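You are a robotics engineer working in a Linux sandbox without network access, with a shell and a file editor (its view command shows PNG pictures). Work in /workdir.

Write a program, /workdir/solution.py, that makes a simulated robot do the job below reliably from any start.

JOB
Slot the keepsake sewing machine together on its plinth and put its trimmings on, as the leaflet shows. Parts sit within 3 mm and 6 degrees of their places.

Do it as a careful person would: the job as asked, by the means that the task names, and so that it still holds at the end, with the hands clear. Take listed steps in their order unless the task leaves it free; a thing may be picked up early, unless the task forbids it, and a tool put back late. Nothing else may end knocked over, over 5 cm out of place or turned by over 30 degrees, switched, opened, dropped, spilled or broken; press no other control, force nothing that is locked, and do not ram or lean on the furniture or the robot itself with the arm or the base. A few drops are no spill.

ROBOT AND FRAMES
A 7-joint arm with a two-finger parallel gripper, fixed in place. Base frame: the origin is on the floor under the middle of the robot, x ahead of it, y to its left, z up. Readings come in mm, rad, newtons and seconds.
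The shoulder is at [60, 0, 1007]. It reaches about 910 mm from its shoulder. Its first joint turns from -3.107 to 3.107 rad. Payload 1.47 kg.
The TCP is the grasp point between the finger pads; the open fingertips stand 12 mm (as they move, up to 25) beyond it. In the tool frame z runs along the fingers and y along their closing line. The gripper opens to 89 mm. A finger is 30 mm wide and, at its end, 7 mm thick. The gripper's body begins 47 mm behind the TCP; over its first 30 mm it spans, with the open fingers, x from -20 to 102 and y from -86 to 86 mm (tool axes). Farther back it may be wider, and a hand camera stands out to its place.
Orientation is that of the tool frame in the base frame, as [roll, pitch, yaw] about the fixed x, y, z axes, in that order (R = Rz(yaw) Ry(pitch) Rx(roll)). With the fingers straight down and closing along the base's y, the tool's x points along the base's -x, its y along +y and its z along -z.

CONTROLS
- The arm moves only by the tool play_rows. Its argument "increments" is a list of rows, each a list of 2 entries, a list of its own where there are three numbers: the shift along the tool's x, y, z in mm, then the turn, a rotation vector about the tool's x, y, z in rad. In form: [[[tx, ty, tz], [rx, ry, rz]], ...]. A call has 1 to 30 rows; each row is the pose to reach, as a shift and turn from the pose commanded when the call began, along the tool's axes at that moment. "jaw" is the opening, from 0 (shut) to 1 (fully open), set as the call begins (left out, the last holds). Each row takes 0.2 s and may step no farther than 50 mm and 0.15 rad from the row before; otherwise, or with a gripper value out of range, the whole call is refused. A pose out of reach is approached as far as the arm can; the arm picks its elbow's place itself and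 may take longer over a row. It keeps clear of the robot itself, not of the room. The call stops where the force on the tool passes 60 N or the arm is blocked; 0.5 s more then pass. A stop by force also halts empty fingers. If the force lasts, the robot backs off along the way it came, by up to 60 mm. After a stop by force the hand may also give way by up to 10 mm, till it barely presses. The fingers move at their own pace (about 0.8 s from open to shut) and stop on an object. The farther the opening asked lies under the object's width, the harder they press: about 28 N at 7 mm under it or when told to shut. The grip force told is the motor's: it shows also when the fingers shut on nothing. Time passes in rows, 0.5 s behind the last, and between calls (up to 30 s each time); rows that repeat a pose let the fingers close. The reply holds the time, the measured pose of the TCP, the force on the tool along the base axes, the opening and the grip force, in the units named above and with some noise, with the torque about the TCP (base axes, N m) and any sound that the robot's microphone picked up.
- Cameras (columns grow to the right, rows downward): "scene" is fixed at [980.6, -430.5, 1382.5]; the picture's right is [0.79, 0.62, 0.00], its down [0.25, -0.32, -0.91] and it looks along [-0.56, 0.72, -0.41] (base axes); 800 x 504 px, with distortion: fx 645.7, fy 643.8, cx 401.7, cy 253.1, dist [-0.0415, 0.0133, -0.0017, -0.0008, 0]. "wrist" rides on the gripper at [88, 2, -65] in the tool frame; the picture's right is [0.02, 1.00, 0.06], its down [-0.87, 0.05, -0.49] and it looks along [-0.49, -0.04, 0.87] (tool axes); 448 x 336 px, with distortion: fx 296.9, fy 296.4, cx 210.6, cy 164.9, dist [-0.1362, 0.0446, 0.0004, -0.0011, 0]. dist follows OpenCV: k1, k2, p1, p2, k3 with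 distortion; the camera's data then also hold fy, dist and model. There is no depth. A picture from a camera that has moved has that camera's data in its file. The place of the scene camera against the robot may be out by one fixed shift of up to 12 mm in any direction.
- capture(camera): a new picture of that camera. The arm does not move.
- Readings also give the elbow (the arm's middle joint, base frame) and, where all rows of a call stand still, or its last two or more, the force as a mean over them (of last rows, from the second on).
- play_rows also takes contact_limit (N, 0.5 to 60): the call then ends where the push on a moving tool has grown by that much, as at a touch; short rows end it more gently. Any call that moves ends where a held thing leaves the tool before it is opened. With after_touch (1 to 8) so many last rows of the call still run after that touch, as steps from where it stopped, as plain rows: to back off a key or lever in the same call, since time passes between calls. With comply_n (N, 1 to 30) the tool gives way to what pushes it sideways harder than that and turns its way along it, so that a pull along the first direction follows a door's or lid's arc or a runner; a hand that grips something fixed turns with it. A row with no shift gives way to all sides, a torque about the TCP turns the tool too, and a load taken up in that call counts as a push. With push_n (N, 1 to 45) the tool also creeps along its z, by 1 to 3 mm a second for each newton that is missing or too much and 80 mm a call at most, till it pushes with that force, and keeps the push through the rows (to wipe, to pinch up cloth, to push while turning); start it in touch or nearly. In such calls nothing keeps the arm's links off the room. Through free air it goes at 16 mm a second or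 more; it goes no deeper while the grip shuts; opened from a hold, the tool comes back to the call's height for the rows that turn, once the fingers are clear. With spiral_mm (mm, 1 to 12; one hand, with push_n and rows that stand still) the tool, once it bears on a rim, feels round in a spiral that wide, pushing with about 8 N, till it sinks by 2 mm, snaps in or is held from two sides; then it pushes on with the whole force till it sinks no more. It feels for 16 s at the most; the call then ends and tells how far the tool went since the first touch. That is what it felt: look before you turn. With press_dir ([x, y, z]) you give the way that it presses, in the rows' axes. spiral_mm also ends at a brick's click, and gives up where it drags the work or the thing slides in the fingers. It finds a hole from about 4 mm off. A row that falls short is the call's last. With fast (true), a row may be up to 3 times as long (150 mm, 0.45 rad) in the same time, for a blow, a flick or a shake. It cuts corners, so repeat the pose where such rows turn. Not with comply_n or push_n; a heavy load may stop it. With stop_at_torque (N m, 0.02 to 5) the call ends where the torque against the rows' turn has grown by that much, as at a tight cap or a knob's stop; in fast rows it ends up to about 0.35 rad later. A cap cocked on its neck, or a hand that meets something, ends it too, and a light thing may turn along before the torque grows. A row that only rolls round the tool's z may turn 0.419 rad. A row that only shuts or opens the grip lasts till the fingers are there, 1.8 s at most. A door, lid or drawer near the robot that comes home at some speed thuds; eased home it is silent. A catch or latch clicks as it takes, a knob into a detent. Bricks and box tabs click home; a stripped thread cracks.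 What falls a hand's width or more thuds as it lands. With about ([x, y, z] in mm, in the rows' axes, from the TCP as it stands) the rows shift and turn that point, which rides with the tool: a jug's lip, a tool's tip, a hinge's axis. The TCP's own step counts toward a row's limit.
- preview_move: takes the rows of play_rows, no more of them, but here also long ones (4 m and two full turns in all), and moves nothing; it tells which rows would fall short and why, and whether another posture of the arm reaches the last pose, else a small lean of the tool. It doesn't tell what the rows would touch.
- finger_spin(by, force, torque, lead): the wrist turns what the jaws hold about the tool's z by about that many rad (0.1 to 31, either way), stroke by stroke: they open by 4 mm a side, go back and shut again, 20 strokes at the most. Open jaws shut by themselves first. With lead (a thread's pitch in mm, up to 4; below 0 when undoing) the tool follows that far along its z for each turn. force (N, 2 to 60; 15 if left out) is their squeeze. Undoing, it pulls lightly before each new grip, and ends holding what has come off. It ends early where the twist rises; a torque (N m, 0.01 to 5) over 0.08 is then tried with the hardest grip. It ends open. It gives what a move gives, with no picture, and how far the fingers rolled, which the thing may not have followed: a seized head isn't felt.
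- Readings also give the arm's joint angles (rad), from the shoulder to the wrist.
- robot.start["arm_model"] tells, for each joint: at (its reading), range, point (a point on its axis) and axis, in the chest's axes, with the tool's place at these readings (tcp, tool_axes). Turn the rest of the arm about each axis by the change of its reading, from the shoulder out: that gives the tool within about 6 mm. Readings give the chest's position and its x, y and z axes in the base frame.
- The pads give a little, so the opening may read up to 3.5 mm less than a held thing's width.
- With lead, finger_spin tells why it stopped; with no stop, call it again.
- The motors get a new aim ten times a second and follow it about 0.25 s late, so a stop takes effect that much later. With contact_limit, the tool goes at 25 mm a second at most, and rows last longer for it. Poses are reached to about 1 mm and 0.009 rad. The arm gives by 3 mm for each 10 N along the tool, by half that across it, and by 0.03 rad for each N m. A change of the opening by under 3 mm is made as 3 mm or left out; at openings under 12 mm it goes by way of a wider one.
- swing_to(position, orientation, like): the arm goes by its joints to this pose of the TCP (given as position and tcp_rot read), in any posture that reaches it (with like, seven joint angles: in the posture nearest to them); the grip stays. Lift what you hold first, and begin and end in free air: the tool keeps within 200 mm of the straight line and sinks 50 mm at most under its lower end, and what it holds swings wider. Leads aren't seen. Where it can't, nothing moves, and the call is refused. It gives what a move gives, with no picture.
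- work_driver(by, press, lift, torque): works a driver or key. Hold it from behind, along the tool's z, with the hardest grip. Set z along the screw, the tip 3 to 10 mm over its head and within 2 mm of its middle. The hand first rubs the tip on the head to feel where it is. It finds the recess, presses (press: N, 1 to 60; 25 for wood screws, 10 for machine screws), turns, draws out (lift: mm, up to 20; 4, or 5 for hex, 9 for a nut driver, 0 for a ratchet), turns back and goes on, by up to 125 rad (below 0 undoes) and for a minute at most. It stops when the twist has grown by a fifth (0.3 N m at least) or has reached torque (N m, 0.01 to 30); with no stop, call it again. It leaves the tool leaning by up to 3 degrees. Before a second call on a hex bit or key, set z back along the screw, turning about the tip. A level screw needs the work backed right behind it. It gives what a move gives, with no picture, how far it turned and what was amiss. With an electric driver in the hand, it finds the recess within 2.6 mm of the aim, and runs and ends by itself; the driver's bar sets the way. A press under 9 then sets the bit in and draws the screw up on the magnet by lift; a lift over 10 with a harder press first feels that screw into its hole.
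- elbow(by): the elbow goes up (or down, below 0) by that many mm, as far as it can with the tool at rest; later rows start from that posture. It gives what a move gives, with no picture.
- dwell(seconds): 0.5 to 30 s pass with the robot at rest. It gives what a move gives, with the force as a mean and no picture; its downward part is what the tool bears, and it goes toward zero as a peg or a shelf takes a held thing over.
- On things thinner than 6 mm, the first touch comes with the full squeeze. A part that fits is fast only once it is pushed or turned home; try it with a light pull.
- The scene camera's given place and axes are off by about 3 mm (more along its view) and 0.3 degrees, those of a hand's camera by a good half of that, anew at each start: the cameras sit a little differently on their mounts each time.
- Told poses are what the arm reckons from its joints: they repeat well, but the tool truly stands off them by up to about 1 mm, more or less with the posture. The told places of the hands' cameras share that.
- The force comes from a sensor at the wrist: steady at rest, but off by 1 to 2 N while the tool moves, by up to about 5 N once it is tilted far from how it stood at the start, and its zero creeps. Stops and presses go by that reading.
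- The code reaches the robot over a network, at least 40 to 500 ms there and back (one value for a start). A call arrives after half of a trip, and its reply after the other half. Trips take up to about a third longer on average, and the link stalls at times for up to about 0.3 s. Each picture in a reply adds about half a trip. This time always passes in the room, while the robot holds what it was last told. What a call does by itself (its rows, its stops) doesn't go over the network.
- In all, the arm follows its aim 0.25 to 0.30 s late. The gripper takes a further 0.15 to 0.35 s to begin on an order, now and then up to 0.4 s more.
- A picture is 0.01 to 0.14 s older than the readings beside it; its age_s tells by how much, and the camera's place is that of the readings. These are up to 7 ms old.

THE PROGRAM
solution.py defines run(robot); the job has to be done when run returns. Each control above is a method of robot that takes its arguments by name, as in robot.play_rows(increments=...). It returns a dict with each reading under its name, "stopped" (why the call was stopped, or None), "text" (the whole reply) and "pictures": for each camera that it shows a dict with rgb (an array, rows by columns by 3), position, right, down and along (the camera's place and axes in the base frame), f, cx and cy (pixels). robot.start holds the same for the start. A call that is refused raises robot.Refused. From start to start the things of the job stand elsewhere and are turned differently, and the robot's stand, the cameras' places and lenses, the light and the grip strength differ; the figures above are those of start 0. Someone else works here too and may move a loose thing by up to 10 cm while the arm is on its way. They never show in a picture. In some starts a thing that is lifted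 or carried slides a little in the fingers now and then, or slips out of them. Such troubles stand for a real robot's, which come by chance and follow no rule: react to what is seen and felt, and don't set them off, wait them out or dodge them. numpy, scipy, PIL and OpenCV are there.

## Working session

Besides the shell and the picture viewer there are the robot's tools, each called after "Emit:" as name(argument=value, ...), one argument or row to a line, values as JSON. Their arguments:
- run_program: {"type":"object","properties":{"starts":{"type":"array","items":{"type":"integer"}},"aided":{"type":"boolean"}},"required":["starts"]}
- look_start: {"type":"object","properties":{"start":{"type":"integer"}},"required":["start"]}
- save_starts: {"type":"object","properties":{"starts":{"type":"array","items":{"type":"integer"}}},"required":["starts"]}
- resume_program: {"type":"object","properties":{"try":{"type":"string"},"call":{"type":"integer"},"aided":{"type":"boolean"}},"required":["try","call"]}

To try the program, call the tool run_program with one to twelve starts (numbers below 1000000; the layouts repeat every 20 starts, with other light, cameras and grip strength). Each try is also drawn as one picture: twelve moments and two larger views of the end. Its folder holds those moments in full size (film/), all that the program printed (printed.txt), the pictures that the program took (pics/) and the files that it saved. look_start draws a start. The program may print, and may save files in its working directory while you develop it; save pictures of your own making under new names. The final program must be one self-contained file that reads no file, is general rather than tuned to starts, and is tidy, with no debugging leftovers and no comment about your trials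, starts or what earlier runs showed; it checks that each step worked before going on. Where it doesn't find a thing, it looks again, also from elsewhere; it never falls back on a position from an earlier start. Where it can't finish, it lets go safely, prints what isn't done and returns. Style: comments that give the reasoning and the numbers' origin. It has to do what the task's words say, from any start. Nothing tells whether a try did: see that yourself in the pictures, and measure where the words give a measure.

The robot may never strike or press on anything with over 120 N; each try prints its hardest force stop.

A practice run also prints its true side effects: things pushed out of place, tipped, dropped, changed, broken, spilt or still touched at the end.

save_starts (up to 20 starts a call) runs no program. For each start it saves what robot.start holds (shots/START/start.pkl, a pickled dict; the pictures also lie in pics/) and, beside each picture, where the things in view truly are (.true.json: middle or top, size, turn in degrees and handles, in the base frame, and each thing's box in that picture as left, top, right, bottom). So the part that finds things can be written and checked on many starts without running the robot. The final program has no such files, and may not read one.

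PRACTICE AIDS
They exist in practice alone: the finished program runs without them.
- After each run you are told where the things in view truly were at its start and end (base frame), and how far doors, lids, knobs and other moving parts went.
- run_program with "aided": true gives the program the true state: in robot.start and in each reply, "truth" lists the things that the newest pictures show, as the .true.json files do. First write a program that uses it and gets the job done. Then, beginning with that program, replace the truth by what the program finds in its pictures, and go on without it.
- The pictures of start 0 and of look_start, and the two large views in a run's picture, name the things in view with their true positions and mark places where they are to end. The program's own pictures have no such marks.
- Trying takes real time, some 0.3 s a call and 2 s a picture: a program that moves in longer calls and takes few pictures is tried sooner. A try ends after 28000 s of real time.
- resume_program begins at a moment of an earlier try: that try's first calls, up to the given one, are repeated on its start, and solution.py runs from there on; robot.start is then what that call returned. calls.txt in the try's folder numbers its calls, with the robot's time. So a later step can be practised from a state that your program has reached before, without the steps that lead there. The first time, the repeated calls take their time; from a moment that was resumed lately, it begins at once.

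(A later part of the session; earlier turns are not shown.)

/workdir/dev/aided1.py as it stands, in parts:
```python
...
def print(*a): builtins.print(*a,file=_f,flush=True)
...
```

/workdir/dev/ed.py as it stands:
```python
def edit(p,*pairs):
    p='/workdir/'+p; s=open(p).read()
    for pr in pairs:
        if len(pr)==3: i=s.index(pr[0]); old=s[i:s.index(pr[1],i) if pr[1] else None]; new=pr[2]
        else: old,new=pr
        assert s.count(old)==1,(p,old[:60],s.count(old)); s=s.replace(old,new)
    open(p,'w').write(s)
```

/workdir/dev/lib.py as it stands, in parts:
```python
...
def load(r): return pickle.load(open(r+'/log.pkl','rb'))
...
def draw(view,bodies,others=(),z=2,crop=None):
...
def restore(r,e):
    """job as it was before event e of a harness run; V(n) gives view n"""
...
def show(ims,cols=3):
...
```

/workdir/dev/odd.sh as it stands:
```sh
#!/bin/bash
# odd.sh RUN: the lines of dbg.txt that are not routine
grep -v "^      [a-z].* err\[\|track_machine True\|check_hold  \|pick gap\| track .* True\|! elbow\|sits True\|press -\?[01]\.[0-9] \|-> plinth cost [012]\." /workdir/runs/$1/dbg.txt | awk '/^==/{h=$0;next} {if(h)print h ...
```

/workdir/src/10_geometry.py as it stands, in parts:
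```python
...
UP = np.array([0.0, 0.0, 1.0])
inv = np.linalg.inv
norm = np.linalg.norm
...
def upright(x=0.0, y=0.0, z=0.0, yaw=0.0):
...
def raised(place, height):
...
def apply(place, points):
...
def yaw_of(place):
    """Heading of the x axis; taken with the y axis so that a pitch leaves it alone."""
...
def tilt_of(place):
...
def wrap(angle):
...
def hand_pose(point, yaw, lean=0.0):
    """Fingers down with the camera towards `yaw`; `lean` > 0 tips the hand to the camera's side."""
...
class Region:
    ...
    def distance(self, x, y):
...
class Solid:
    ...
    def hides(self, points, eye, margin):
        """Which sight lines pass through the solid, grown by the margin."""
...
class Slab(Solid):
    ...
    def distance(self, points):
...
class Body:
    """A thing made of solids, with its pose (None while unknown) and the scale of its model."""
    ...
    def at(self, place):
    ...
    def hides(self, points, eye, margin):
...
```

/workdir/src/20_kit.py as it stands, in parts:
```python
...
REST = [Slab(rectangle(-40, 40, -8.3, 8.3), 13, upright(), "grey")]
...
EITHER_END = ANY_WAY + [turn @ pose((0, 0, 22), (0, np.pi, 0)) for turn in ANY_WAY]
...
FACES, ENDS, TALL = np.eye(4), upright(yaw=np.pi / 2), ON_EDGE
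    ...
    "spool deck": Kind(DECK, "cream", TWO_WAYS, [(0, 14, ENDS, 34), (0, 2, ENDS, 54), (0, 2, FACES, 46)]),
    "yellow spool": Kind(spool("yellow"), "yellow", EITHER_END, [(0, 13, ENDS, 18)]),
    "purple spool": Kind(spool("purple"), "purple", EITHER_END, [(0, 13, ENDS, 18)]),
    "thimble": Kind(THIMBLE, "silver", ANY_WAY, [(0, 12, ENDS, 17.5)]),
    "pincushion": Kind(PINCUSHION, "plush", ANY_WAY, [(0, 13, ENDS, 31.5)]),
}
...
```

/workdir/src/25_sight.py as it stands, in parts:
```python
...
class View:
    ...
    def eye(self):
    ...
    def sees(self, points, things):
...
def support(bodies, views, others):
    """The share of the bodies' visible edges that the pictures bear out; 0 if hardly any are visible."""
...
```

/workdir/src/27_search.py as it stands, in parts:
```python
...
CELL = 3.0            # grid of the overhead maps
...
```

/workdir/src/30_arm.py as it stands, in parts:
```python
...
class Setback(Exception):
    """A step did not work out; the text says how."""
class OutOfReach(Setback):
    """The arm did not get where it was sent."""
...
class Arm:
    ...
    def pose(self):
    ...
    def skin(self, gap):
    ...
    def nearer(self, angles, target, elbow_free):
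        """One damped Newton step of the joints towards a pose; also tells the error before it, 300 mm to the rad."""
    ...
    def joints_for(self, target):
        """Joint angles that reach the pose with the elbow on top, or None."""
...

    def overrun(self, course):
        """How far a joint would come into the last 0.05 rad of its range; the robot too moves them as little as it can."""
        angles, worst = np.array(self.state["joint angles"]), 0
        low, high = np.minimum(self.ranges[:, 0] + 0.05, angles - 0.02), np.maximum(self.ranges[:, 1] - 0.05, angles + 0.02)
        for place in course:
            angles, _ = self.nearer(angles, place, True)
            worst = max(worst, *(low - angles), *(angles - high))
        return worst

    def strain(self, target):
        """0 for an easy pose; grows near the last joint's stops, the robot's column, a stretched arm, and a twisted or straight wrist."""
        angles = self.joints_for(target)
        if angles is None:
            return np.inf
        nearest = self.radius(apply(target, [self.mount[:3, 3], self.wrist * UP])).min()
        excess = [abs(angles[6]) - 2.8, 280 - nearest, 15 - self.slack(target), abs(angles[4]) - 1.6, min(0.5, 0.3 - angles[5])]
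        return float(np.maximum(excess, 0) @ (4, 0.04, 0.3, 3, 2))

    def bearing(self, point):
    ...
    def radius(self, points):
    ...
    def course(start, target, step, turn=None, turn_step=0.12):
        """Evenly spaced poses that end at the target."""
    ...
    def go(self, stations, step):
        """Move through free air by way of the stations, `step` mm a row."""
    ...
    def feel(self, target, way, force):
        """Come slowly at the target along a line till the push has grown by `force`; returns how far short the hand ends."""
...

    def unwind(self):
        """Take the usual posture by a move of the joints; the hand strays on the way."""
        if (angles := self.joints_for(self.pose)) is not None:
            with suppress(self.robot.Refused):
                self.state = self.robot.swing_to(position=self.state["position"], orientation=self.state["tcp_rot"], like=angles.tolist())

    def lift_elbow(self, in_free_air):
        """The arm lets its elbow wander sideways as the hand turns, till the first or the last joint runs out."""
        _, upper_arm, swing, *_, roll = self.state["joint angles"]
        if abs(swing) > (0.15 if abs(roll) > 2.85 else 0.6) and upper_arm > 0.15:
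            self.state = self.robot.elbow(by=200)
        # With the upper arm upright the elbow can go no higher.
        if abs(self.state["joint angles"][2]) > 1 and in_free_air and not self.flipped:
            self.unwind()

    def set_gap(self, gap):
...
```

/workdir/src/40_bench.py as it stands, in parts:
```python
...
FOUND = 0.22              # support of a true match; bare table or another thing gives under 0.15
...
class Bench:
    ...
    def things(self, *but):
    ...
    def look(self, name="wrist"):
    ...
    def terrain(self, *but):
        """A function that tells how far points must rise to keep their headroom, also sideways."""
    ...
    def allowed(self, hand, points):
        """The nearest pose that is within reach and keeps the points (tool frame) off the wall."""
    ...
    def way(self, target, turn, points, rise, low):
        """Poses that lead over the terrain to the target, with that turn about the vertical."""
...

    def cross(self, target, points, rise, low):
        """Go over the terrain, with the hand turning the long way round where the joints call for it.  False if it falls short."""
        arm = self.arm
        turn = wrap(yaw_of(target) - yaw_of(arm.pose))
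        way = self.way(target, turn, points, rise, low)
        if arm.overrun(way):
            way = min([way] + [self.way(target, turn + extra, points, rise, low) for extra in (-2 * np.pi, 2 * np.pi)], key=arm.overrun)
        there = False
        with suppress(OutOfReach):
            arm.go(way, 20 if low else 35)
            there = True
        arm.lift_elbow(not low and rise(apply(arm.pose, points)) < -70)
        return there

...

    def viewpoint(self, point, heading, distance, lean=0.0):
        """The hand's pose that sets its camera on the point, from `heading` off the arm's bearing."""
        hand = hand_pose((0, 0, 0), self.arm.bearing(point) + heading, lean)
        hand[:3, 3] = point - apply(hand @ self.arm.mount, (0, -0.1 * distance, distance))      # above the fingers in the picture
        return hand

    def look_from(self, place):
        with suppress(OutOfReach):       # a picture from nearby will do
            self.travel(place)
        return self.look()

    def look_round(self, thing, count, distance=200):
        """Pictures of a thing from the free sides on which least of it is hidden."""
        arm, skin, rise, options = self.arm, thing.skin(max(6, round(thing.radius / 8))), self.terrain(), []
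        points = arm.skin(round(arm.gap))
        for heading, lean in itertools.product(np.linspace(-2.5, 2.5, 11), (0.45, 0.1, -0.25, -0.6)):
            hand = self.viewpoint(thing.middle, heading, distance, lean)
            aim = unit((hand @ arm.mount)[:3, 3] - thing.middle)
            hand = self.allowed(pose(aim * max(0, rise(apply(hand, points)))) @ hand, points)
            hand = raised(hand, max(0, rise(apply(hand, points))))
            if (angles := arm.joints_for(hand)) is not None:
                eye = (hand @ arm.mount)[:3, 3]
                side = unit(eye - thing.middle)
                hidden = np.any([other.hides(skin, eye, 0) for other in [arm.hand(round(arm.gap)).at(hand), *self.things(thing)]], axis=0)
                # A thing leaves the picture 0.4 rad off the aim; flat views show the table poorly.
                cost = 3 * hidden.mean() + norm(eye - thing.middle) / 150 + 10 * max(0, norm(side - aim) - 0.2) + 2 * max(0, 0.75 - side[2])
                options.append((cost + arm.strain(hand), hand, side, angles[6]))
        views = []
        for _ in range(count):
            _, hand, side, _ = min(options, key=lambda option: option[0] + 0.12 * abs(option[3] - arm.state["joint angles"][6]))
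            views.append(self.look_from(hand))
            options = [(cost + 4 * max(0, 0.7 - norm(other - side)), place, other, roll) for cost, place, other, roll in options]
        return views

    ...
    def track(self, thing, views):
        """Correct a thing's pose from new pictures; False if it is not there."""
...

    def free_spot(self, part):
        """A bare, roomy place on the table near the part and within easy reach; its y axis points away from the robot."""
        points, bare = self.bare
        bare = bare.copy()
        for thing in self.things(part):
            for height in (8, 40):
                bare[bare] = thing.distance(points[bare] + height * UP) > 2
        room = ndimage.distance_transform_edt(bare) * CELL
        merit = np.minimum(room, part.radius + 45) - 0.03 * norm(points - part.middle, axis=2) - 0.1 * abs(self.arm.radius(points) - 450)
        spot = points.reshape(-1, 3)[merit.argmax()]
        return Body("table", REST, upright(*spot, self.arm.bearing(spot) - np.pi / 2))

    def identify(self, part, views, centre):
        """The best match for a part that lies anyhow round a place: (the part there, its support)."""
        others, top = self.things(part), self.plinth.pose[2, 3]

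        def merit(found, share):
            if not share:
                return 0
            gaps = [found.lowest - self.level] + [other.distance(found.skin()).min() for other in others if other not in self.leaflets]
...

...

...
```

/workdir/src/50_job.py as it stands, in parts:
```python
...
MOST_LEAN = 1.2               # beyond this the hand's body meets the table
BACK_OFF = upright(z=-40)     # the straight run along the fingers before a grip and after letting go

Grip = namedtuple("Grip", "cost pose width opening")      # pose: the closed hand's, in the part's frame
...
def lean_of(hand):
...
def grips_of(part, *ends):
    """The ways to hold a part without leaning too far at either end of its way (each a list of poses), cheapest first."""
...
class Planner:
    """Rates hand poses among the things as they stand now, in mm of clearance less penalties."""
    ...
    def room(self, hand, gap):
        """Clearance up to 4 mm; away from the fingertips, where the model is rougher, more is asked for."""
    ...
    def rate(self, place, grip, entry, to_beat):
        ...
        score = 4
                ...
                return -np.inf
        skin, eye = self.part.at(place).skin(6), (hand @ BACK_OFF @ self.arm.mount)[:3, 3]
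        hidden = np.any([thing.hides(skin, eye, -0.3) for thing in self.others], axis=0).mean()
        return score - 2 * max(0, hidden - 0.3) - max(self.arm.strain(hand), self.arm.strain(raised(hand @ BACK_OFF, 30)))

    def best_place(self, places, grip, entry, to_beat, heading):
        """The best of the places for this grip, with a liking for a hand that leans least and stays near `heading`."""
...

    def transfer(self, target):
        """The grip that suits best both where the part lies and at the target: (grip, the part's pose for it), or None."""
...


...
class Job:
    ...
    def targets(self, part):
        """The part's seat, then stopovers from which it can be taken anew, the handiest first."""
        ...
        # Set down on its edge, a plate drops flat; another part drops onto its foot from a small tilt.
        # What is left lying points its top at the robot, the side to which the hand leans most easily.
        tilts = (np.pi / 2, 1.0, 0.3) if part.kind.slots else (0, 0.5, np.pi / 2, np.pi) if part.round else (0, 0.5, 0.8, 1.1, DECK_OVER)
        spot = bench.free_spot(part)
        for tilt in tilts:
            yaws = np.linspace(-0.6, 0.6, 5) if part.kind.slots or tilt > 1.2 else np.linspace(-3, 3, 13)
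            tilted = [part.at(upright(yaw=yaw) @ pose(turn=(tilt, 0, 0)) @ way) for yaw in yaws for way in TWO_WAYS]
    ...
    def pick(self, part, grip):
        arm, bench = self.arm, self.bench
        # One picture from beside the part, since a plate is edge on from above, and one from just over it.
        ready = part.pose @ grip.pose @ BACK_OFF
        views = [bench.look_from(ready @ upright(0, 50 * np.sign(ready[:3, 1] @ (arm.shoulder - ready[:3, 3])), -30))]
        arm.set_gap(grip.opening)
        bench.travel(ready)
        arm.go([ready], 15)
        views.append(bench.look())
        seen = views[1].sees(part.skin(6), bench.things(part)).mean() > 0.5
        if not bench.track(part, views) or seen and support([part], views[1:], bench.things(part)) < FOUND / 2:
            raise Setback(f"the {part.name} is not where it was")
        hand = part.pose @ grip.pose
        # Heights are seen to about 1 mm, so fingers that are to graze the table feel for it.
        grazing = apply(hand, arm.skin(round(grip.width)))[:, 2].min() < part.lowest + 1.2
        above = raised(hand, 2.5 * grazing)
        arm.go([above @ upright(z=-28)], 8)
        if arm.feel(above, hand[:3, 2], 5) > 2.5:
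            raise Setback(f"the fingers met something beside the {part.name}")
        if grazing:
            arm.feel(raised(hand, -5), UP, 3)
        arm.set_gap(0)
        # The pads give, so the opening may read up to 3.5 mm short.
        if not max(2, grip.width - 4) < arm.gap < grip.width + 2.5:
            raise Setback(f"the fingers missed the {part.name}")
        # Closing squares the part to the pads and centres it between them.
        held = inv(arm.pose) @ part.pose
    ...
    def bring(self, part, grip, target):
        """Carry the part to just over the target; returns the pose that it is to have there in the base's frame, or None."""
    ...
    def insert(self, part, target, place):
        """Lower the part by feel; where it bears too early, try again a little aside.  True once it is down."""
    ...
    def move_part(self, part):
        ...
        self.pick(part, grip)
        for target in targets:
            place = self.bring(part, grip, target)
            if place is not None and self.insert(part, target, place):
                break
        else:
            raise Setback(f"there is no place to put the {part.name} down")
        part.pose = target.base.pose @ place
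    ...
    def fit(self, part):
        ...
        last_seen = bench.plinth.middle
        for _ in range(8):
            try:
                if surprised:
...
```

```bash
cd /workdir; dev/odd.sh 016_start45 150 | sed -n '/== heart/,$p' | grep -v "None$" | head -40; echo; dev/odd.sh 016_start51 170 | sed -n '/== heart/,$p' | head -12; grep -m2 -A0 "track heart sign" <(sed -n '/TEST DROP at 0.93/,$p' runs/016_start51/dbg.txt | sed -n '/transfer/,$p')
```

```text
== heart sign t=1455 real=2112 [ 0.8  0.8  0.1  1.4 -0.7  1.4 -0.8]
  SETBACK TEST DROP at 0.26 z=823 gap 0.0
  [e197 p205] take_stock lost: heart sign (22s)
  [e202 p208] identify heart sign [410. 337. 763.] 0.74 [0.18, 0.05, 0.04, 0.74] err[0.1 0.1 0.2] t90/90
  [e201 p208] hunt heart sign err[ 0.1  0.1 -0.9] t90/90 (16s)
  [e205 p208] transfer heart sign -> table cost 4.0 w50 open60 lean 0.00 room 2.5
     feel 3 short 4.2 [-1.0, 0.5, 0.6]
  [e211 p217] identify heart sign [593.  90. 763.] 0.75 [0.73, 0.74, 0.02, 0.75] err[0.1 0.6 0.1] t90/90
  [e210 p217] hunt heart sign err[ 0.1  0.6 -1.2] t90/90 (9s)
  [e214 p217] transfer heart sign -> table cost 4.0 w50 open60 lean 0.00 room 2.2
     feel 3 short 4.7 [-1.3, 0.5, 0.9]
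  [e220 p226] identify heart sign [593.  90. 763.] 0.71 [0.7, 0.71, 0.02, 0.71] err[-0.3 -0.1 -0. ] t90/90
  [e219 p226] hunt heart sign err[-0.3 -0.1 -1.2] t90/90 (8s)
  [e223 p226] transfer heart sign -> table cost 4.0 w50 open60 lean 0.00 room 2.2
     feel 3 short 4.6 [-1.2, 0.3, 0.7]
  [e229 p235] identify heart sign [593.  90. 763.] 0.75 [0.75, 0.75, 0.03, 0.75] err[-0.2  0.6  0.3] t90/90
  [e228 p235] hunt heart sign err[-0.2  0.6 -1.2] t90/90 (9s)
  [e232 p235] transfer heart sign -> table cost 4.0 w50 open60 lean 0.00 room 2.2
     feel 3 short 4.7 [-1.1, 0.0, 0.8]
  [e238 p244] identify heart sign [593.  90. 763.] 0.72 [0.7, 0.7, 0.03, 0.72] err[-0.1 -0.1 -0.1] t90/90
  [e237 p244] hunt heart sign err[-0.1 -0.1 -1.2] t90/90
  [e241 p244] transfer heart sign -> table cost 4.0 w50 open60 lean 0.00 room 2.2
     feel 3 short 4.6 [-0.9, 0.4, 1.1]
  [e247 p253] identify heart sign [593.  90. 763.] 0.76 [0.74, 0.75, 0.03, 0.76] err[0.  0.3 0.1] t90/90
  [e246 p253] hunt heart sign err[ 0.   0.3 -1.2] t90/90 (8s)
  [e250 p253] transfer heart sign -> table cost 4.0 w50 open60 lean 0.00 room 2.2
     feel 3 short 4.8 [-1.3, -0.1, 1.2]
  [e256 p262] identify heart sign [593.  90. 763.] 0.71 [0.69, 0.7, 0.03, 0.71] err[-0.3  0.2 -0.1] t90/90
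  [e255 p262] hunt heart sign err[-0.3  0.2 -1.2] t90/90 (9s)
  [e259 p262] transfer heart sign -> table cost 4.0 w50 open60 lean 0.00 room 2.2
     feel 3 short 4.7 [-1.1, -0.1, 0.8]
  [e265 p271] identify heart sign [593.  90. 763.] 0.76 [0.75, 0.75, 0.03, 0.76] err[-0.4 -0.1  0.2] t90/90
  [e264 p271] hunt heart sign err[-0.4 -0.1 -1.2] t90/90 (8s)
  SETBACK the heart sign could not be put in its place
END t=1874 real=2470 built 9

== heart sign t=1200 real=2039 [0.  0.8 0.4 1.4 0.3 1.4 0.8]
     ! play_rows ['heard: thud'] None z=907
  SETBACK TEST DROP at 0.93 z=907 gap 0.0
  [e186 p180] take_stock lost: heart sign (22s)
  [e191 p183] identify heart sign [437. 359. 760.] 0.44 [0.44, 0.43, 0.17, 0.24] err[-0.3  0.8 -0.1] t1/0 (30s)
  [e190 p183] hunt heart sign err[-0.3  0.8 -1. ] t0/0 (44s)
  [e194 p185] track heart sign False 0.1 err[-0.3  0.8 -1. ] t0/0
  SETBACK the heart sign is not where it was
  [e195 p191] take_stock lost: heart sign (20s)
  [e200 p194] identify heart sign [437. 359. 760.] 0.43 [0.43, 0.4, 0.16, 0.25] err[-0.3  0.7 -0.4] t1/0 (28s)
  [e199 p194] hunt heart sign err[-0.3  0.7 -1.1] t0/0 (39s)
  [e203 p196] track heart sign False 0.22 err[-0.3  0.7 -1.1] t0/0
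  [e194 p185] track heart sign False 0.1 err[-0.3  0.8 -1. ] t0/0
--
  [e203 p196] track heart sign False 0.22 err[-0.3  0.7 -1.1] t0/0
```

```bash
cd /workdir/dev; cat > v1.py <<'E'
from lib import *
job,b,V,ev,log=restore(sys.argv[1],int(sys.argv[2])); p=b.parts[ev['args'][0]]; vs=[V(n) for n in ev['args'][1]]
print([round(support([p],[v],b.things(p)),2) for v in vs])
show([draw(v,[p],b.things(p),2,400) for v in vs],3)
E
python v1.py 016_start51 194
```

```text
[np.float64(0.06), np.float64(0.0)]
```

View /workdir/pics/m.png

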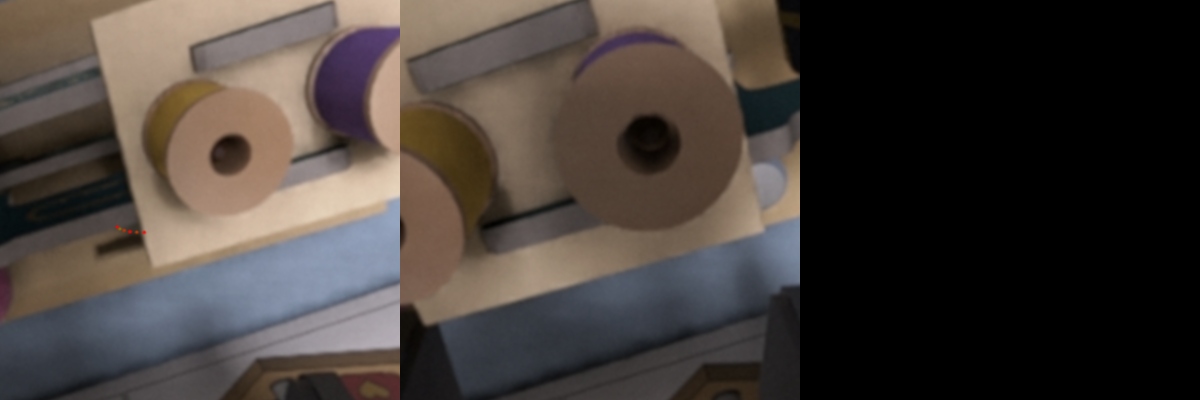

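```bash
cd /workdir/dev; cat > p1.py <<'E'
from lib import *
job,b,V,ev,log=restore('016_start45',213); p=b.parts[9]; P=Planner(b,p); T=job.targets(p)
print('part',p.middle,p.pose[:3,:3].T,'low',p.lowest-b.level,'bearing',b.arm.bearing(p.middle), 'scale',p.scale)
print([(t.name,round(t.distance(p.skin()).min())) for t in b.things(p) if t.distance(p.skin()).min()<80])
src=[p.pose@t for t in p.kind.twins]; alone=p.at(np.eye(4))
for t in T[:2]:
    goals=[t.base.pose@x for x in t.poses]; n=0; G=grips_of(p,src,goals); print(t.base.name,len(G))
    for g in G:
        if alone.distance(apply(g.pose,b.arm.skin(g.opening))).min()<1.5: continue
        h,s=P.best_place(src,g,12,-np.inf,0)
        if s is None: continue
        th,_=P.best_place(goals,g,t.entry,-np.inf,0); n+=1
        if n<10: print('  cost %.1f w%.0f o%d lean %.2f here %.1f there %.1f'%(g.cost,g.width,g.opening,lean_of(s@g.pose),h,th),[(round(lean_of(x@g.pose),2),round(P.room(x@g.pose,round(g.width)),1)) for x in goals])
    print('  feasible here',n)
E
python p1.py
```

```text
part [593.1   90.62 748.8 ] [[ 0.42  0.91 -0.  ]
 [-0.   -0.   -1.  ]
 [-0.91  0.42  0.  ]] low 0.0 bearing 0.16835389740498055 scale 0.9331088797663962
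[('plinth', 51), ('side', 74)]
plinth 360
  cost 7.2 w50 o60 lean 0.47 here 0.0 there -inf [(np.float64(1.1), np.float64(-5.8)), (np.float64(1.1), np.float64(-7.3))]
  cost 7.2 w50 o60 lean 0.47 here 0.4 there -inf [(np.float64(1.1), np.float64(-14.3)), (np.float64(1.1), np.float64(-14.3))]
  cost 7.2 w50 o60 lean 0.47 here 0.0 there -inf [(np.float64(1.1), np.float64(-7.3)), (np.float64(1.1), np.float64(-5.8))]
  cost 7.2 w50 o60 lean 0.47 here 0.4 there -inf [(np.float64(1.1), np.float64(-14.3)), (np.float64(1.1), np.float64(-14.3))]
  cost 7.7 w50 o56 lean 0.47 here 0.0 there -inf [(np.float64(1.1), np.float64(-5.8)), (np.float64(1.1), np.float64(-7.3))]
  cost 7.7 w50 o56 lean 0.47 here 0.4 there -inf [(np.float64(1.1), np.float64(-14.3)), (np.float64(1.1), np.float64(-14.3))]
  cost 7.7 w50 o56 lean 0.47 here 0.0 there -inf [(np.float64(1.1), np.float64(-7.3)), (np.float64(1.1), np.float64(-5.8))]
  cost 7.7 w50 o56 lean 0.47 here 0.4 there -inf [(np.float64(1.1), np.float64(-14.3)), (np.float64(1.1), np.float64(-14.3))]
  feasible here 8
parts stand 360
  cost 7.2 w50 o60 lean 0.47 here 0.0 there -inf [(np.float64(1.1), np.float64(-7.2)), (np.float64(1.1), np.float64(-7.3))]
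  cost 7.2 w50 o60 lean 0.47 here 0.4 there -inf [(np.float64(1.1), np.float64(-14.6)), (np.float64(1.1), np.float64(-14.3))]
  cost 7.2 w50 o60 lean 0.47 here 0.0 there -inf [(np.float64(1.1), np.float64(-7.3)), (np.float64(1.1), np.float64(-7.2))]
  cost 7.2 w50 o60 lean 0.47 here 0.4 there -inf [(np.float64(1.1), np.float64(-14.3)), (np.float64(1.1), np.float64(-14.6))]
  cost 7.7 w50 o56 lean 0.47 here 0.0 there -inf [(np.float64(1.1), np.float64(-7.2)), (np.float64(1.1), np.float64(-7.3))]
  cost 7.7 w50 o56 lean 0.47 here 0.4 there -inf [(np.float64(1.1), np.float64(-14.6)), (np.float64(1.1), np.float64(-14.3))]
  cost 7.7 w50 o56 lean 0.47 here 0.0 there -inf [(np.float64(1.1), np.float64(-7.3)), (np.float64(1.1), np.float64(-7.2))]
  cost 7.7 w50 o56 lean 0.47 here 0.4 there -inf [(np.float64(1.1), np.float64(-14.3)), (np.float64(1.1), np.float64(-14.6))]
  feasible here 8
```

```bash
cd /workdir/dev; cat > p2.py <<'E'
from lib import *
job,b,V,ev,log=restore('016_start54',117); p=b.parts[ev['args'][0]]; g=Grip(*ev['args'][1]); arm=b.arm
ready=p.pose@g.pose@BACK_OFF; side=ready @ upright(0, 50 * np.sign(ready[:3, 1] @ (arm.shoulder - ready[:3, 3])), -30)
print('now',arm.state['joint angles']); 
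for n,h in (('grip',p.pose@g.pose),('ready',ready),('side',side)): print(n,arm.joints_for(h),arm.strain(h))
rise=b.terrain(); pts=arm.skin(89); turn=wrap(yaw_of(side)-yaw_of(arm.pose))
for x in (0,-2*np.pi,2*np.pi):
    w=b.way(side,turn+x,pts,rise,False); q=np.array(arm.state['joint angles'])
    for pl in w: q,_=arm.nearer(q,pl,True)
    print(round(turn+x,2),arm.overrun(w),q)
print(log[ev['n']][1]['joint angles'])
E
python p2.py
```

```text
now [1.049, 0.12, -0.079, 2.215, -0.606, 0.822, -1.328]
grip [ 1.12  0.44  0.    2.39 -1.79  1.01  2.8 ] 0.5690914726478109
ready [ 1.22  0.36  0.    2.45 -1.68  1.03  2.77] 0.24511805820821375
side [ 1.26  0.2   0.    2.64 -1.66  1.05  2.81] 0.21015484912128168
-2.78 1.6594943118047532 [ 1.82  0.23 -0.56  2.64  4.66  0.93 -3.47]
-9.06 1.6296544519218878 [ 1.44  0.2  -0.18  2.65  4.63  1.01  2.81]
3.5 0.7760843658752048 [ 1.2   0.2   0.06  2.65 -1.67  1.06 -3.48]
[-0.079, 1.674, 1.829, 1.911, -1.543, 2.372, -3.061]
```

```bash
cd /workdir/dev; cat > e1.py <<'E'
from ed import edit
edit('src/30_arm.py',
("    def overrun(self, course):","    def strain",
'''    def follow(self, angles, course):
        """The joints' angles along a course; the robot too moves them as little as it can."""
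        return np.array(list(itertools.accumulate(course, lambda now, place: self.nearer(now, place, True)[0], initial=angles)))

    def overrun(self, course):
        """How far a joint would come into the last 0.05 rad of its range."""
        now = np.array(self.state["joint angles"])
        low, high = np.minimum(self.ranges[:, 0] + 0.05, now - 0.02), np.maximum(self.ranges[:, 1] - 0.05, now + 0.02)
        angles = self.follow(now, course)
        return np.abs(angles - angles.clip(low, high)).max()

'''),
("    def unwind(self):","    def lift_elbow",
'''    def swing(self, target, then):
        """Go by the joints, into the posture from which the pose `then` is reached with the elbow on top."""
        if (angles := self.joints_for(then)) is not None:
            like = self.follow(angles, self.course(then, target, 10))[-1]
            with suppress(self.robot.Refused):
                self.state = self.robot.swing_to(position=target[:3, 3].tolist(), like=like.tolist(),
                                                 orientation=Rotation.from_matrix(target[:3, :3]).as_euler("xyz").tolist())

'''),
("            self.unwind()","            self.swing(self.pose, self.pose)"))
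edit('src/40_bench.py',
("    def cross(self","    def viewpoint",
'''    def aloft(self, hand):
        """The hand turned as it is, with its middle above the leaflet's height and half way from the robot to the wall."""
        middle = apply(hand, (0, 0, -130))
        return pose(apply(upright(*self.arm.shoulder[:2], self.level, self.arm.bearing(middle)), (380, 0, 420)) - middle) @ hand

    def travel(self, target, load=None):
        """Take the hand, and the part in it, to the target or as low over it as is free all round.

        A part is never carried higher than need be.  The hand turns the long way round where the joints call for it.
        """
        arm, rise = self.arm, self.terrain(load)
        points = arm.skin(round(arm.gap))
        if load:
            points = np.vstack([points, apply(inv(arm.pose), load.skin())])

        def cross(end, most_overrun=np.inf):
            turn = wrap(yaw_of(end) - yaw_of(arm.pose))
            way = self.way(end, turn, points, rise, bool(load))
            if arm.overrun(way):
                way = min([way] + [self.way(end, turn + extra, points, rise, bool(load)) for extra in (-2 * np.pi, 2 * np.pi)], key=arm.overrun)
            there = False
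            with suppress(OutOfReach):
                if arm.overrun(way) < most_overrun:
                    arm.go(way, 20 if load else 35)
                    there = True
            arm.lift_elbow(not load and rise(apply(arm.pose, points)) < -70)
            return there

        if (cross(target, 0.4) or cross(target, 0.1)) and (load or not arm.flipped):
            return
        # Only another posture helps.  The change may swing the hand by 200 mm, so it is made high up.
        cross(self.aloft(arm.pose))
        if rise(apply(arm.pose, points)) < -70:
            arm.swing(self.aloft(target), self.allowed(target, points))
        if not cross(target):
            raise OutOfReach("the arm fell short")

'''))
E
python e1.py; cd ..; dev/odd.sh 016_start47 170 | sed -n '/== yellow/,$p' | grep -v "take_stock" | head -44
```

```text
== yellow spool t=470 real=872 [ 0.7  0.6 -0.   1.3  0.   1.2 -0. ]
     ! play_rows ['heard: thud'] None z=891
  SETBACK TEST DROP at 0.48 z=891 gap 0.0
  [e90 p85] identify yellow spool [590. 324. 755.] 0.44 [0.17, 0.43, 0.15, 0.13] err[-0.3 -0.1 -0.2] t89/90 (36s)
  [e89 p85] hunt yellow spool err[-0.3 -0.1 -0.2] t89/90 (49s)
  [e91 p85] transfer yellow spool -> plinth cost 4.7 w17 open27 lean 1.09 room 2.7 (26s)
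     feel 5 short 4.4 [-0.1, 1.0, 1.5]
  SETBACK the fingers met something beside the yellow spool
  [e103 p96] identify yellow spool [599. 312. 755.] 0.39 [0.08, 0.39, 0.15, 0.15] err[-0.1  0.2 -0.1] t92/90 (38s)
  [e102 p96] hunt yellow spool err[-0.1  0.2 -0.1] t92/90 (50s)
  [e104 p96] transfer yellow spool -> plinth cost 4.6 w17 open27 lean 1.14 room 2.8 (24s)
     feel 5 short 4.9 [0.1, 0.6, 1.0]
  SETBACK the fingers met something beside the yellow spool
  [e116 p107] identify yellow spool [598. 312. 755.] 0.43 [0.08, 0.43, 0.1, 0.08] err[-0.1  0.4 -0.2] t91/90 (19s)
  [e115 p107] hunt yellow spool err[-0.1  0.4 -1.1] t90/90 (29s)
  [e117 p107] transfer yellow spool -> plinth cost 4.7 w17 open27 lean 1.10 room 1.8 (12s)
     feel 5 short 1.9 [-0.4, 0.5, 2.3]
     feel 3 short 8.8 [0.3, 0.1, 1.9]
== purple spool t=803 real=1264 [ 0.8  0.7  0.1  1.2 -0.5  1.4 -1.2]
  SETBACK TEST DROP at 0.46 z=817 gap 0.0
  [e137 p126] identify purple spool [490. 343. 755.] 0.39 [0.39, 0.39, 0.1, 0.1] err[ 0.4  0.4 -0.1] t91/90 (13s)
  [e136 p126] hunt purple spool err[ 0.4  0.4 -0.1] t91/90 (23s)
  [e138 p126] transfer purple spool -> plinth cost 4.7 w17 open27 lean 1.09 room 2.8 (22s)
  SETBACK the purple spool is not where it was
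  [e149 p137] identify purple spool [477. 348. 755.] 0.36 [0.05, 0.34, 0.08, 0.06] err[0.1 0.1 0.2] t91/90 (46s)
  [e148 p137] hunt purple spool err[0.1 0.1 0.2] t91/90 (57s)
  [e150 p137] transfer purple spool -> plinth cost 4.7 w17 open27 lean 1.11 room 4.0 (20s)
== thimble t=1026 real=1527 [ 0.5  0.8 -0.2  1.1  0.6  1.4  1.1]
  SETBACK TEST DROP at 0.18 z=803 gap 0.0
  [e169 p156] identify thimble [368. 372. 755.] 0.42 [0.16, 0.32, 0.16, 0.12] err[-0.5 -0.5  0.1] t92/90 (19s)
  [e168 p156] hunt thimble err[-0.5 -0.5 -1. ] t90/90 (33s)
  [e170 p156] transfer thimble -> plinth None
  [e171 p156] transfer thimble -> table None
  [e172 p156] transfer thimble -> table cost 2.7 w17 open27 lean 0.00 room 3.0
  [e175 p160] check_hold SLID [0.31, 0.37] [-2.2  0.   1.3  0. ] err[-0.4  0.7 -3.2] t29/29
  [e178 p165] identify thimble [398. 316. 755.] 0.40 [0.09, 0.4, 0.16, 0.17] err[-0.1 -0.4 -1. ] t1/0 (31s)
  [e177 p165] hunt thimble err[-0.1 -0.4 -0.8] t0/0 (40s)
     TRUTH moved slotted plinth [ 3. -3.  0.] tilt 0
     TRUTH moved hand wheel [3. 0. 0.] tilt 0
== pincushion t=1240 real=1807 [ 0.7  0.5 -0.1  1.9  0.2  0.7  2.3]
     TRUTH moved pink head plate [ 2. -2.  0.] tilt 0
     ! play_rows ['heard: thud'] None z=895
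  SETBACK TEST DROP at 0.99 z=895 gap 0.0
  [e197 p184] identify pincushion [493. 422. 755.] 0.48 [0.06, 0.0, 0.0, 0.48] err[-1.   1.5 -0.1] t86/86
```

```bash
cd /workdir; dev/odd.sh 016_start47 170 | sed -n '/== pincushion/,$p' | grep -v "take_stock" | sed -n 5,26p
```

```text
  [e197 p184] identify pincushion [493. 422. 755.] 0.48 [0.06, 0.0, 0.0, 0.48] err[-1.   1.5 -0.1] t86/86
  [e196 p184] hunt pincushion err[-1.   1.5 -1. ] t90/86 (22s)
  [e198 p184] transfer pincushion -> plinth None
  [e199 p184] transfer pincushion -> table None
  [e200 p184] transfer pincushion -> table None (10s)
  [e201 p184] transfer pincushion -> table None (13s)
  [e202 p184] transfer pincushion -> table None
  SETBACK no grip reaches the pincushion
  [e209 p193] identify pincushion [536. 375. 755.] 0.50 [0.0, 0.1, 0.0, 0.5] err[-1.1  1.   0. ] t86/86
  [e208 p193] hunt pincushion err[-1.1  1.  -1.1] t90/86 (15s)
  [e210 p193] transfer pincushion -> plinth None
  [e211 p193] transfer pincushion -> table None
  [e212 p193] transfer pincushion -> table None (9s)
  [e213 p193] transfer pincushion -> table None (16s)
  [e214 p193] transfer pincushion -> table None
  SETBACK no grip reaches the pincushion
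  [e221 p202] identify pincushion [536. 375. 755.] 0.52 [0.0, 0.0, 0.11, 0.52] err[-1.1  1.   0. ] t87/86
  [e220 p202] hunt pincushion err[-1.1  1.  -0.9] t90/86 (20s)
  [e222 p202] transfer pincushion -> plinth None
  [e223 p202] transfer pincushion -> table None
  [e224 p202] transfer pincushion -> table None
  [e225 p202] transfer pincushion -> table None (10s)
```

```bash
cd /workdir/dev; cat > v2.py <<'E'
from lib import *
job,b,V,ev,log=restore(sys.argv[1],int(sys.argv[2])); p=b.parts[int(sys.argv[3])]; vs=[V(n) for n in range(ev['n']-3,ev['n'])]
print(apply(inv(b.plinth.pose),p.middle)/p.scale,(inv(b.plinth.pose)@p.pose)[:3,2],[(t.name,round(t.distance(p.skin()).min(),1)) for t in b.things(p) if t.distance(p.skin()).min()<30])
show([draw(v,[p],b.things(p),2,400) for v in vs],3)
E
python v2.py 016_start47 210 8
```

```text
[  9.07 -22.6   15.8 ] [-1.   -0.07  0.  ] [('plinth', np.float64(0.0)), ('side', np.float64(29.8)), ('side', np.float64(6.9)), ('thimble', np.float64(26.8))]
```

View /workdir/pics/m.png

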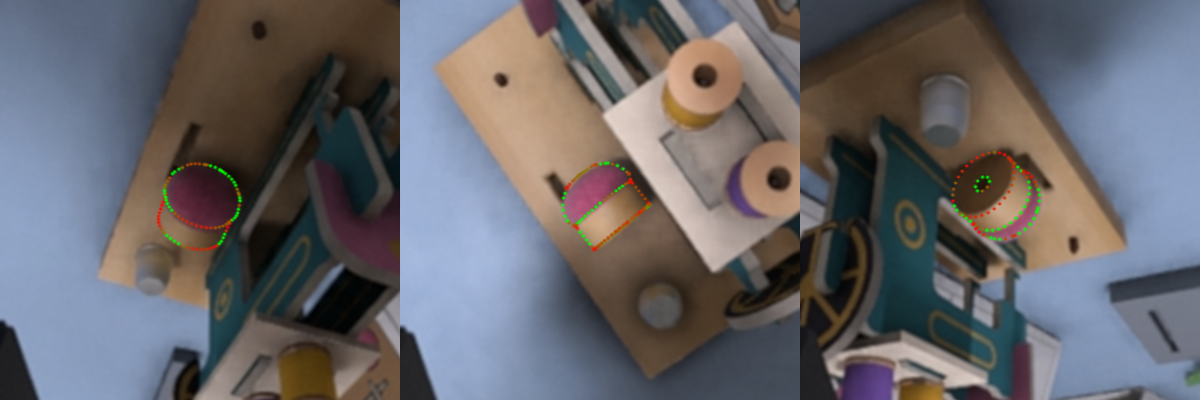

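```bash
cd /workdir/dev; cat > p3.py <<'E'
from lib import *
for r,e in (('016_start47',92),('016_start47',105),('016_start47',118),('016_start47',151)):
    job,b,V,ev,log=restore(r,e); p=b.parts[ev['args'][0]]; g=Grip(*ev['args'][1]); arm=b.arm; H=p.pose@g.pose; S=arm.skin(g.opening); W=apply(H,S)
    print(e,ev['tag'],'lean %.2f'%lean_of(H),'up in tool',H[2,:3],'tcp h %.1f'%(H[2,3]-b.level),arm.joints_for(H))
    for lo,hi in ((0,40),(-47,0),(-125,-47),(-400,-125)):
        m=(S[:,2]>lo)&(S[:,2]<=hi); i=W[m,2].argmin(); o=min(b.things(p),key=lambda t:t.distance(W[m]).min())
        print('    ',lo,'table %.1f'%(W[m][i,2]-b.level),S[m][i].round(),o.name,'%.1f'%o.distance(W[m]).min(),S[m][o.distance(W[m]).argmin()].round())
E
python p3.py; grep -h "lean 1\.\|lean 0.9" -A4 ../runs/01[456]*/dbg.txt | grep "lean\|feel\|pick\|SETB" | cut -c1-110 | sed 's/\[e[0-9]* p[0-9]*\]//' | head -40
```

```text
92 pick lean 1.09 up in tool [ 0.88  0.13 -0.46] tcp h 29.0 [ 0.17  1.27  0.    0.86  0.92  1.66 -2.43]
     0 table 2.7 [-14. -21.  24.] plinth 11.4 [  5. -17.  25.]
     -47 table 13.5 [-15. -21.  -1.] rest 13.5 [-15.  21. -11.]
     -125 table 14.1 [-57. -16. -80.] rest 14.9 [-57.  16. -80.]
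     -400 table 51.6 [ -34.  -50. -127.] rest 61.2 [ -34.   17. -127.]
105 pick lean 1.14 up in tool [ 0.9   0.13 -0.42] tcp h 28.4 [ 0.16  1.3   0.    0.84  0.96  1.69 -2.42]
     0 table 2.8 [-15. -21.  23.] plinth 11.9 [  5. -21.  25.]
     -47 table 12.5 [-15. -21.  -1.] rest 11.3 [-15.  21. -11.]
     -125 table 8.4 [-57. -16. -80.] rest 15.5 [-57.  16. -80.]
     -400 table 44.3 [ -34.  -50. -127.] rest 57.4 [ -34.   23. -127.]
118 pick lean 1.10 up in tool [ 0.88  0.13 -0.45] tcp h 27.9 [ 0.17  1.26  0.    0.89  0.94  1.65 -2.44]
     0 table 1.8 [-14. -21.  24.] plinth 10.2 [  9. -21.  25.]
     -47 table 12.3 [-15. -21.  -1.] rest 11.9 [-15.  21. -11.]
     -125 table 11.5 [-57. -16. -80.] rest 15.6 [-57.  16. -80.]
     -400 table 48.5 [ -34.  -50. -127.] rest 58.8 [ -34.   23. -127.]
151 pick lean 1.11 up in tool [ 0.9  -0.   -0.44] tcp h 29.1 [ 0.28  0.94  0.    1.46  0.7   1.67 -2.63]
     0 table 5.8 [-15.  21.  23.] plinth 76.2 [-10.  26.   1.]
     -47 table 16.0 [-15. -21.  -1.] plinth 35.1 [-15.  60. -45.]
     -125 table 13.3 [-57.  16. -80.] plinth 32.9 [-15.  63. -48.]
     -400 table 54.6 [ -34.   50. -127.] plinth 64.6 [ -34.   50. -127.]
   transfer purple spool -> plinth cost 2.8 w18 open28 lean 1.10 room 0.9
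   pick gap 17.6 (11s)
   transfer hand wheel -> plinth cost 7.2 w4 open14 lean 1.11 room 4.0 (9s)
  SETBACK the hand wheel is not where it was
   transfer spool deck -> plinth cost 7.0 w32 open42 lean 0.98 room 2.3
  SETBACK the arm fell short
   transfer pincushion -> plinth cost 2.8 w29 open39 lean 1.09 room 1.1
     feel 5 short 1.4 [-0.8, 0.5, 1.0]
   pick gap 29.2 (22s)
   transfer pincushion -> table cost 4.7 w29 open39 lean 1.10 room 4.0 (26s)
   pick gap 29.2 (22s)
   transfer pincushion -> plinth cost 2.5 w29 open39 lean 0.94 room 1.9 (9s)
     feel 5 short 1.6 [-1.3, 0.1, 1.3]
   pick gap 29.2 (14s)
   transfer yellow spool -> plinth cost 4.7 w17 open27 lean 1.09 room 2.7 (26s)
     feel 5 short 4.4 [-0.1, 1.0, 1.5]
   transfer yellow spool -> plinth cost 4.6 w17 open27 lean 1.14 room 2.8 (24s)
     feel 5 short 4.9 [0.1, 0.6, 1.0]
  SETBACK the fingers met something beside the yellow spool
   transfer yellow spool -> plinth cost 4.7 w17 open27 lean 1.10 room 1.8 (12s)
     feel 5 short 1.9 [-0.4, 0.5, 2.3]
     feel 3 short 8.8 [0.3, 0.1, 1.9]
   transfer purple spool -> plinth cost 4.7 w17 open27 lean 1.09 room 2.8 (22s)
  SETBACK the purple spool is not where it was
   transfer purple spool -> plinth cost 4.7 w17 open27 lean 1.11 room 4.0 (20s)
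   pick gap 17.2 (20s)
   transfer yellow spool -> plinth cost 4.7 w17 open27 lean 1.10 room 4.0 (18s)
  SETBACK the arm fell short
   transfer yellow spool -> plinth cost 4.7 w17 open27 lean 1.10 room 4.0 (22s)
  SETBACK the arm fell short
  SETBACK the arm fell short
   transfer yellow spool -> plinth cost 4.6 w17 open27 lean 1.07 room 4.0 (28s)
   pick gap 16.7 (12s)
```

```bash
cd /workdir/dev; cat > e1.py <<'E'
from ed import edit
edit('src/20_kit.py',
('"yellow", EITHER_END, [(0, 13, ENDS, 18)])','"yellow", EITHER_END, [(0, 13, ENDS, 18), (0, 11, TALL, 22)])'),
('"purple", EITHER_END, [(0, 13, ENDS, 18)])','"purple", EITHER_END, [(0, 13, ENDS, 18), (0, 11, TALL, 22)])'),
('[(0, 12, ENDS, 17.5)]','[(0, 12, ENDS, 17.5), (0, 10.5, TALL, 21)]'),
('[(0, 13, ENDS, 31.5)]','[(0, 13, ENDS, 31.5), (0, 13.7, TALL, 27.5)]'))
edit('src/40_bench.py',
("    def look_from(self, place):",
'''    def hidden(self, thing, hand):
        """The share of a thing that others hide from the camera, with the hand at that pose."""
        skin, eye = thing.skin(max(6, round(thing.radius / 8))), (hand @ self.arm.mount)[:3, 3]
        screens = [self.arm.hand(round(self.arm.gap)).at(hand), *self.things(thing)]
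        return np.any([screen.hides(skin, eye, -0.3) for screen in screens], axis=0).mean()

    def look_from(self, place):'''),
("        arm, skin, rise, options = self.arm, thing.skin(max(6, round(thing.radius / 8))), self.terrain(), []","        arm, rise, options = self.arm, self.terrain(), []"),
("                hidden = np.any([other.hides","                # A thing leaves",""),
("cost = 3 * hidden.mean() +","cost = 3 * self.hidden(thing, hand) +"),
("    def free_spot(self, part):","    def identify",
'''    def clearings(self, part):
        """Bare places on the table; first those that are roomy, near the part and within easy reach."""
        points, bare = self.bare
        bare = bare.copy()
        for thing in self.things(part):
            for height in (8, 40):
                bare[bare] = thing.distance(points[bare] + height * UP) > 2
        room = ndimage.distance_transform_edt(np.pad(bare, 1))[1:-1, 1:-1] * CELL
        merit = np.minimum(room, part.radius + 45) - 0.03 * norm(points - part.middle, axis=2) - 0.1 * abs(self.arm.radius(points) - 500)
        for _ in range(6):
            spot = points.reshape(-1, 3)[merit.argmax()]
            merit[norm(points - spot, axis=2) < 40] = -np.inf
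            yield spot

'''))
edit('src/50_job.py',
("        skin, eye = self.part.at(place).skin(6)","        return score - 2 * max",
'''        skin, eye = self.part.at(place).skin(6), (hand @ BACK_OFF @ self.arm.mount)[:3, 3]
        hidden = np.any([thing.hides(skin, eye, -0.3) for thing in self.others], axis=0).mean()
'''),
("    def transfer(self, target):",
'''    def stopover(self):
        """A place on the table, and the headings for a part lying there at which the hand can lean far over its top."""
        reaching = hand_pose((0, -25, 35), np.pi / 2, -1)
        options = []
        for spot in self.bench.clearings(self.part):
            ease = {yaw: self.room(hand, 70) - self.arm.strain(hand) for yaw in HEADINGS for hand in [upright(*spot, yaw) @ reaching]}
            options.append((spot, [yaw for yaw in HEADINGS if ease[yaw] > 3.5]))
        spot, yaws = max(options, key=lambda option: min(len(option[1]), 4))
        return Body("table", REST, pose(spot)), yaws or HEADINGS

    def transfer(self, target):'''),
("BACK_OFF = upright(z=-40) ","HEADINGS = np.arange(-8, 8) * np.pi / 8\nBACK_OFF = upright(z=-40) "),
("        # What is left lying points its top at the robot, the side to which the hand leans most easily.\n",""),
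("        spot = bench.free_spot(part)\n","        spot, handy = Planner(bench, part).stopover()\n"),
("yaws = np.linspace(-0.6, 0.6, 5) if part.kind.slots or tilt > 1.2 else np.linspace(-3, 3, 13)","yaws = handy if part.kind.slots or tilt > 1.2 else HEADINGS"),
("        # One picture from beside the part","        arm.set_gap(0)\n",
'''        ready = part.pose @ grip.pose @ BACK_OFF
        # A plate is edge on from above, so there is a picture from beside it, too; more if the part will be hidden.
        if bench.hidden(part, ready) > 0.6:
            views = bench.look_round(part, 2)
        else:
            views = [bench.look_from(ready @ upright(0, 50 * np.sign(ready[:3, 1] @ (arm.shoulder - ready[:3, 3])), -30))]
        arm.set_gap(grip.opening)
        bench.travel(ready)
        arm.go([ready], 15)
        views.append(bench.look())
        seen = views[-1].sees(part.skin(6), bench.things(part)).mean() > 0.5
        if not bench.track(part, views) or seen and support([part], views[-1:], bench.things(part)) < FOUND / 2:
            raise Setback(f"the {part.name} is not where it was")
        hand = part.pose @ grip.pose
        # Heights are known to about 2 mm.  So the fingers come in 4 mm over the ground, and feel for it if they are to graze it.
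        clearance = apply(hand, arm.skin(round(grip.width)))[:, 2].min() - part.lowest
        above = raised(hand, np.clip(4 - clearance, 0, 3))
        arm.go([above @ upright(z=-28)], 8)
        if arm.feel(above, hand[:3, 2], 5) > 2.5 / np.cos(lean_of(hand)):
            raise Setback(f"the fingers met something beside the {part.name}")
        if clearance < 4:
            arm.feel(raised(hand, -5 if clearance < 1.2 else 0), UP, 3)
'''),
('''        for target in targets:
            place = self.bring(part, grip, target)
            if place is not None and self.insert(part, target, place):
                break
''','''        for target in targets:
            with suppress(OutOfReach):
                place = self.bring(part, grip, target)
                if place is not None and self.insert(part, target, place):
                    break
'''),
("        for _ in range(8):\n            try:","        for _ in range(12):\n            try:"))
E
python e1.py; cat > p4.py <<'E'
from lib import *
for a in sys.argv[1:]:
    r,e,i=a.split(':'); job,b,V,ev,log=restore(r,int(e)); p=b.parts[int(i)]; P=Planner(b,p); t0=time.time(); s,y=P.stopover(); print(a,p.name,s.pose[:3,3],np.round(y,1),'%.0fs'%(time.time()-t0))
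    for t in job.targets(p):
        r=P.transfer(t); print('  ',t.base.name,'%.1f'%tilt_of(t.poses[0]),r and 'cost %.1f w%.0f lean %.2f'%(r[0].cost,r[0].width,lean_of(r[1]@r[0].pose)),'%.0fs'%(time.time()-t0))
        if r: break
    if r and t.base.name=='table':
        _,g=P.best_place([t.base.pose@x for x in t.poses],r[0],0,-np.inf,0); p.pose=g
        for t in job.targets(p)[:2]:
            r=P.transfer(t); print('     then',t.base.name,r and 'cost %.1f w%.0f lean %.2f'%(r[0].cost,r[0].width,lean_of(r[1]@r[0].pose)))
E
python p4.py 016_start45:203:9 016_start45:212:9 & python p4.py 016_start47:210:8; wait
```

```text
016_start45:203:9 heart sign [655.53  80.73 746.93] [-3.1 -0.4  0.   0.4] 0s
   plinth 0.0 None 1s
   parts stand 0.0 None 2s
   table 1.6 cost 4.0 w50 lean 0.00 4s
     then plinth cost 6.9 w50 lean 0.94
     then parts stand None
016_start45:212:9 heart sign [655.53  77.73 746.93] [-3.1 -0.4  0.   0.4] 0s
   plinth 0.0 None 1s
   parts stand 0.0 None 2s
   table 1.6 cost 4.0 w50 lean 0.00 3s
     then plinth cost 6.9 w50 lean 0.94
     then parts stand cost 7.2 w50 lean 1.10
016_start47:210:8 pincushion [451.32 311.57 739.16] [-3.1 -2.7 -2.4 -2.   0.   0.4  0.8  1.2] 0s
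   plinth 0.0 None 2s
   table 0.0 None 4s
   table 0.5 None 34s
   table 1.6 cost 1.6 w26 lean 0.29 45s
     then plinth cost 3.0 w30 lean 0.94
     then table cost 3.0 w30 lean 0.94
```

```bash
cd /workdir; dev/odd.sh 016_start44 170 | sed -n 3,24p; cd dev; python v2.py 016_start44 $(grep -m1 -A3 "hunt side" ../runs/016_start44/dbg.txt | grep -m1 -o "e[0-9]* p[0-9]*. transfer" | sed 's/e\([0-9]*\).*/\1/') 0
```

```text
  SETBACK TEST DROP at 0.15 z=857 gap 3.5
     feel 4 short 125.7 [0.0, -0.3, 0.2]
  [e7 p20] track side False 0.18 err[ 0.  -5.4 -0.5] t0/7
  [e4 p20] take_stock lost: side side (24s)
  [e18 p23] identify side [199. 511. 747.] 0.53 [0.1, 0.07, 0.1, 0.53] err[0.7 0.3 0.4] t90/90
  [e17 p23] hunt side err[ 0.7  0.3 -0.9] t90/90 (18s)
  [e19 p23] transfer side -> plinth None
  [e20 p23] transfer side -> parts stand cost 8.6 w32 open42 lean 0.47 room 1.3
     feel 3 short 6.0 [0.1, -0.8, 0.6]
     TRUTH moved hand wheel [1. 4. 0.] tilt 0
     TRUTH moved heart sign [2. 3. 0.] tilt 0
     TRUTH moved grey parts stand [1. 4. 0.] tilt 0
  [e23 p27] check_hold SLID [0.29, 0.56] [ 0.6 -0.2  0.9  2.7] err[ 0.1 -0.3 -2.2] t0/3
     TRUTH moved pink head plate [1. 5. 0.] tilt 0
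     TRUTH moved hand wheel [0. 3. 0.] tilt 0
     TRUTH moved heart sign [0. 3. 0.] tilt 0
  [e25 p29] check_hold SLID [0.41, 0.59] [ 3.2 -0.1  0.   1.7] err[0.4 0.3 0.3] t2/2
  SETBACK the arm fell short
     feel 4 short 57.0 [0.1, -0.1, 0.9]
  [e27 p35] take_stock lost: side side (27s)
  [e40 p38] identify side [176. 582. 747.] 0.43 [0.05, 0.24, 0.08, 0.12] err[0.6 0.3 0.1] t9/9 (298s)
  [e39 p38] hunt side err[0.6 0.3 0.1] t9/9 (310s)
[235.04  65.9    2.  ] [ 0.59 -0.81  0.  ] [('parts stand', np.float64(-0.2)), ('head plate', np.float64(2.7)), ('hand wheel', np.float64(0.3))]
```

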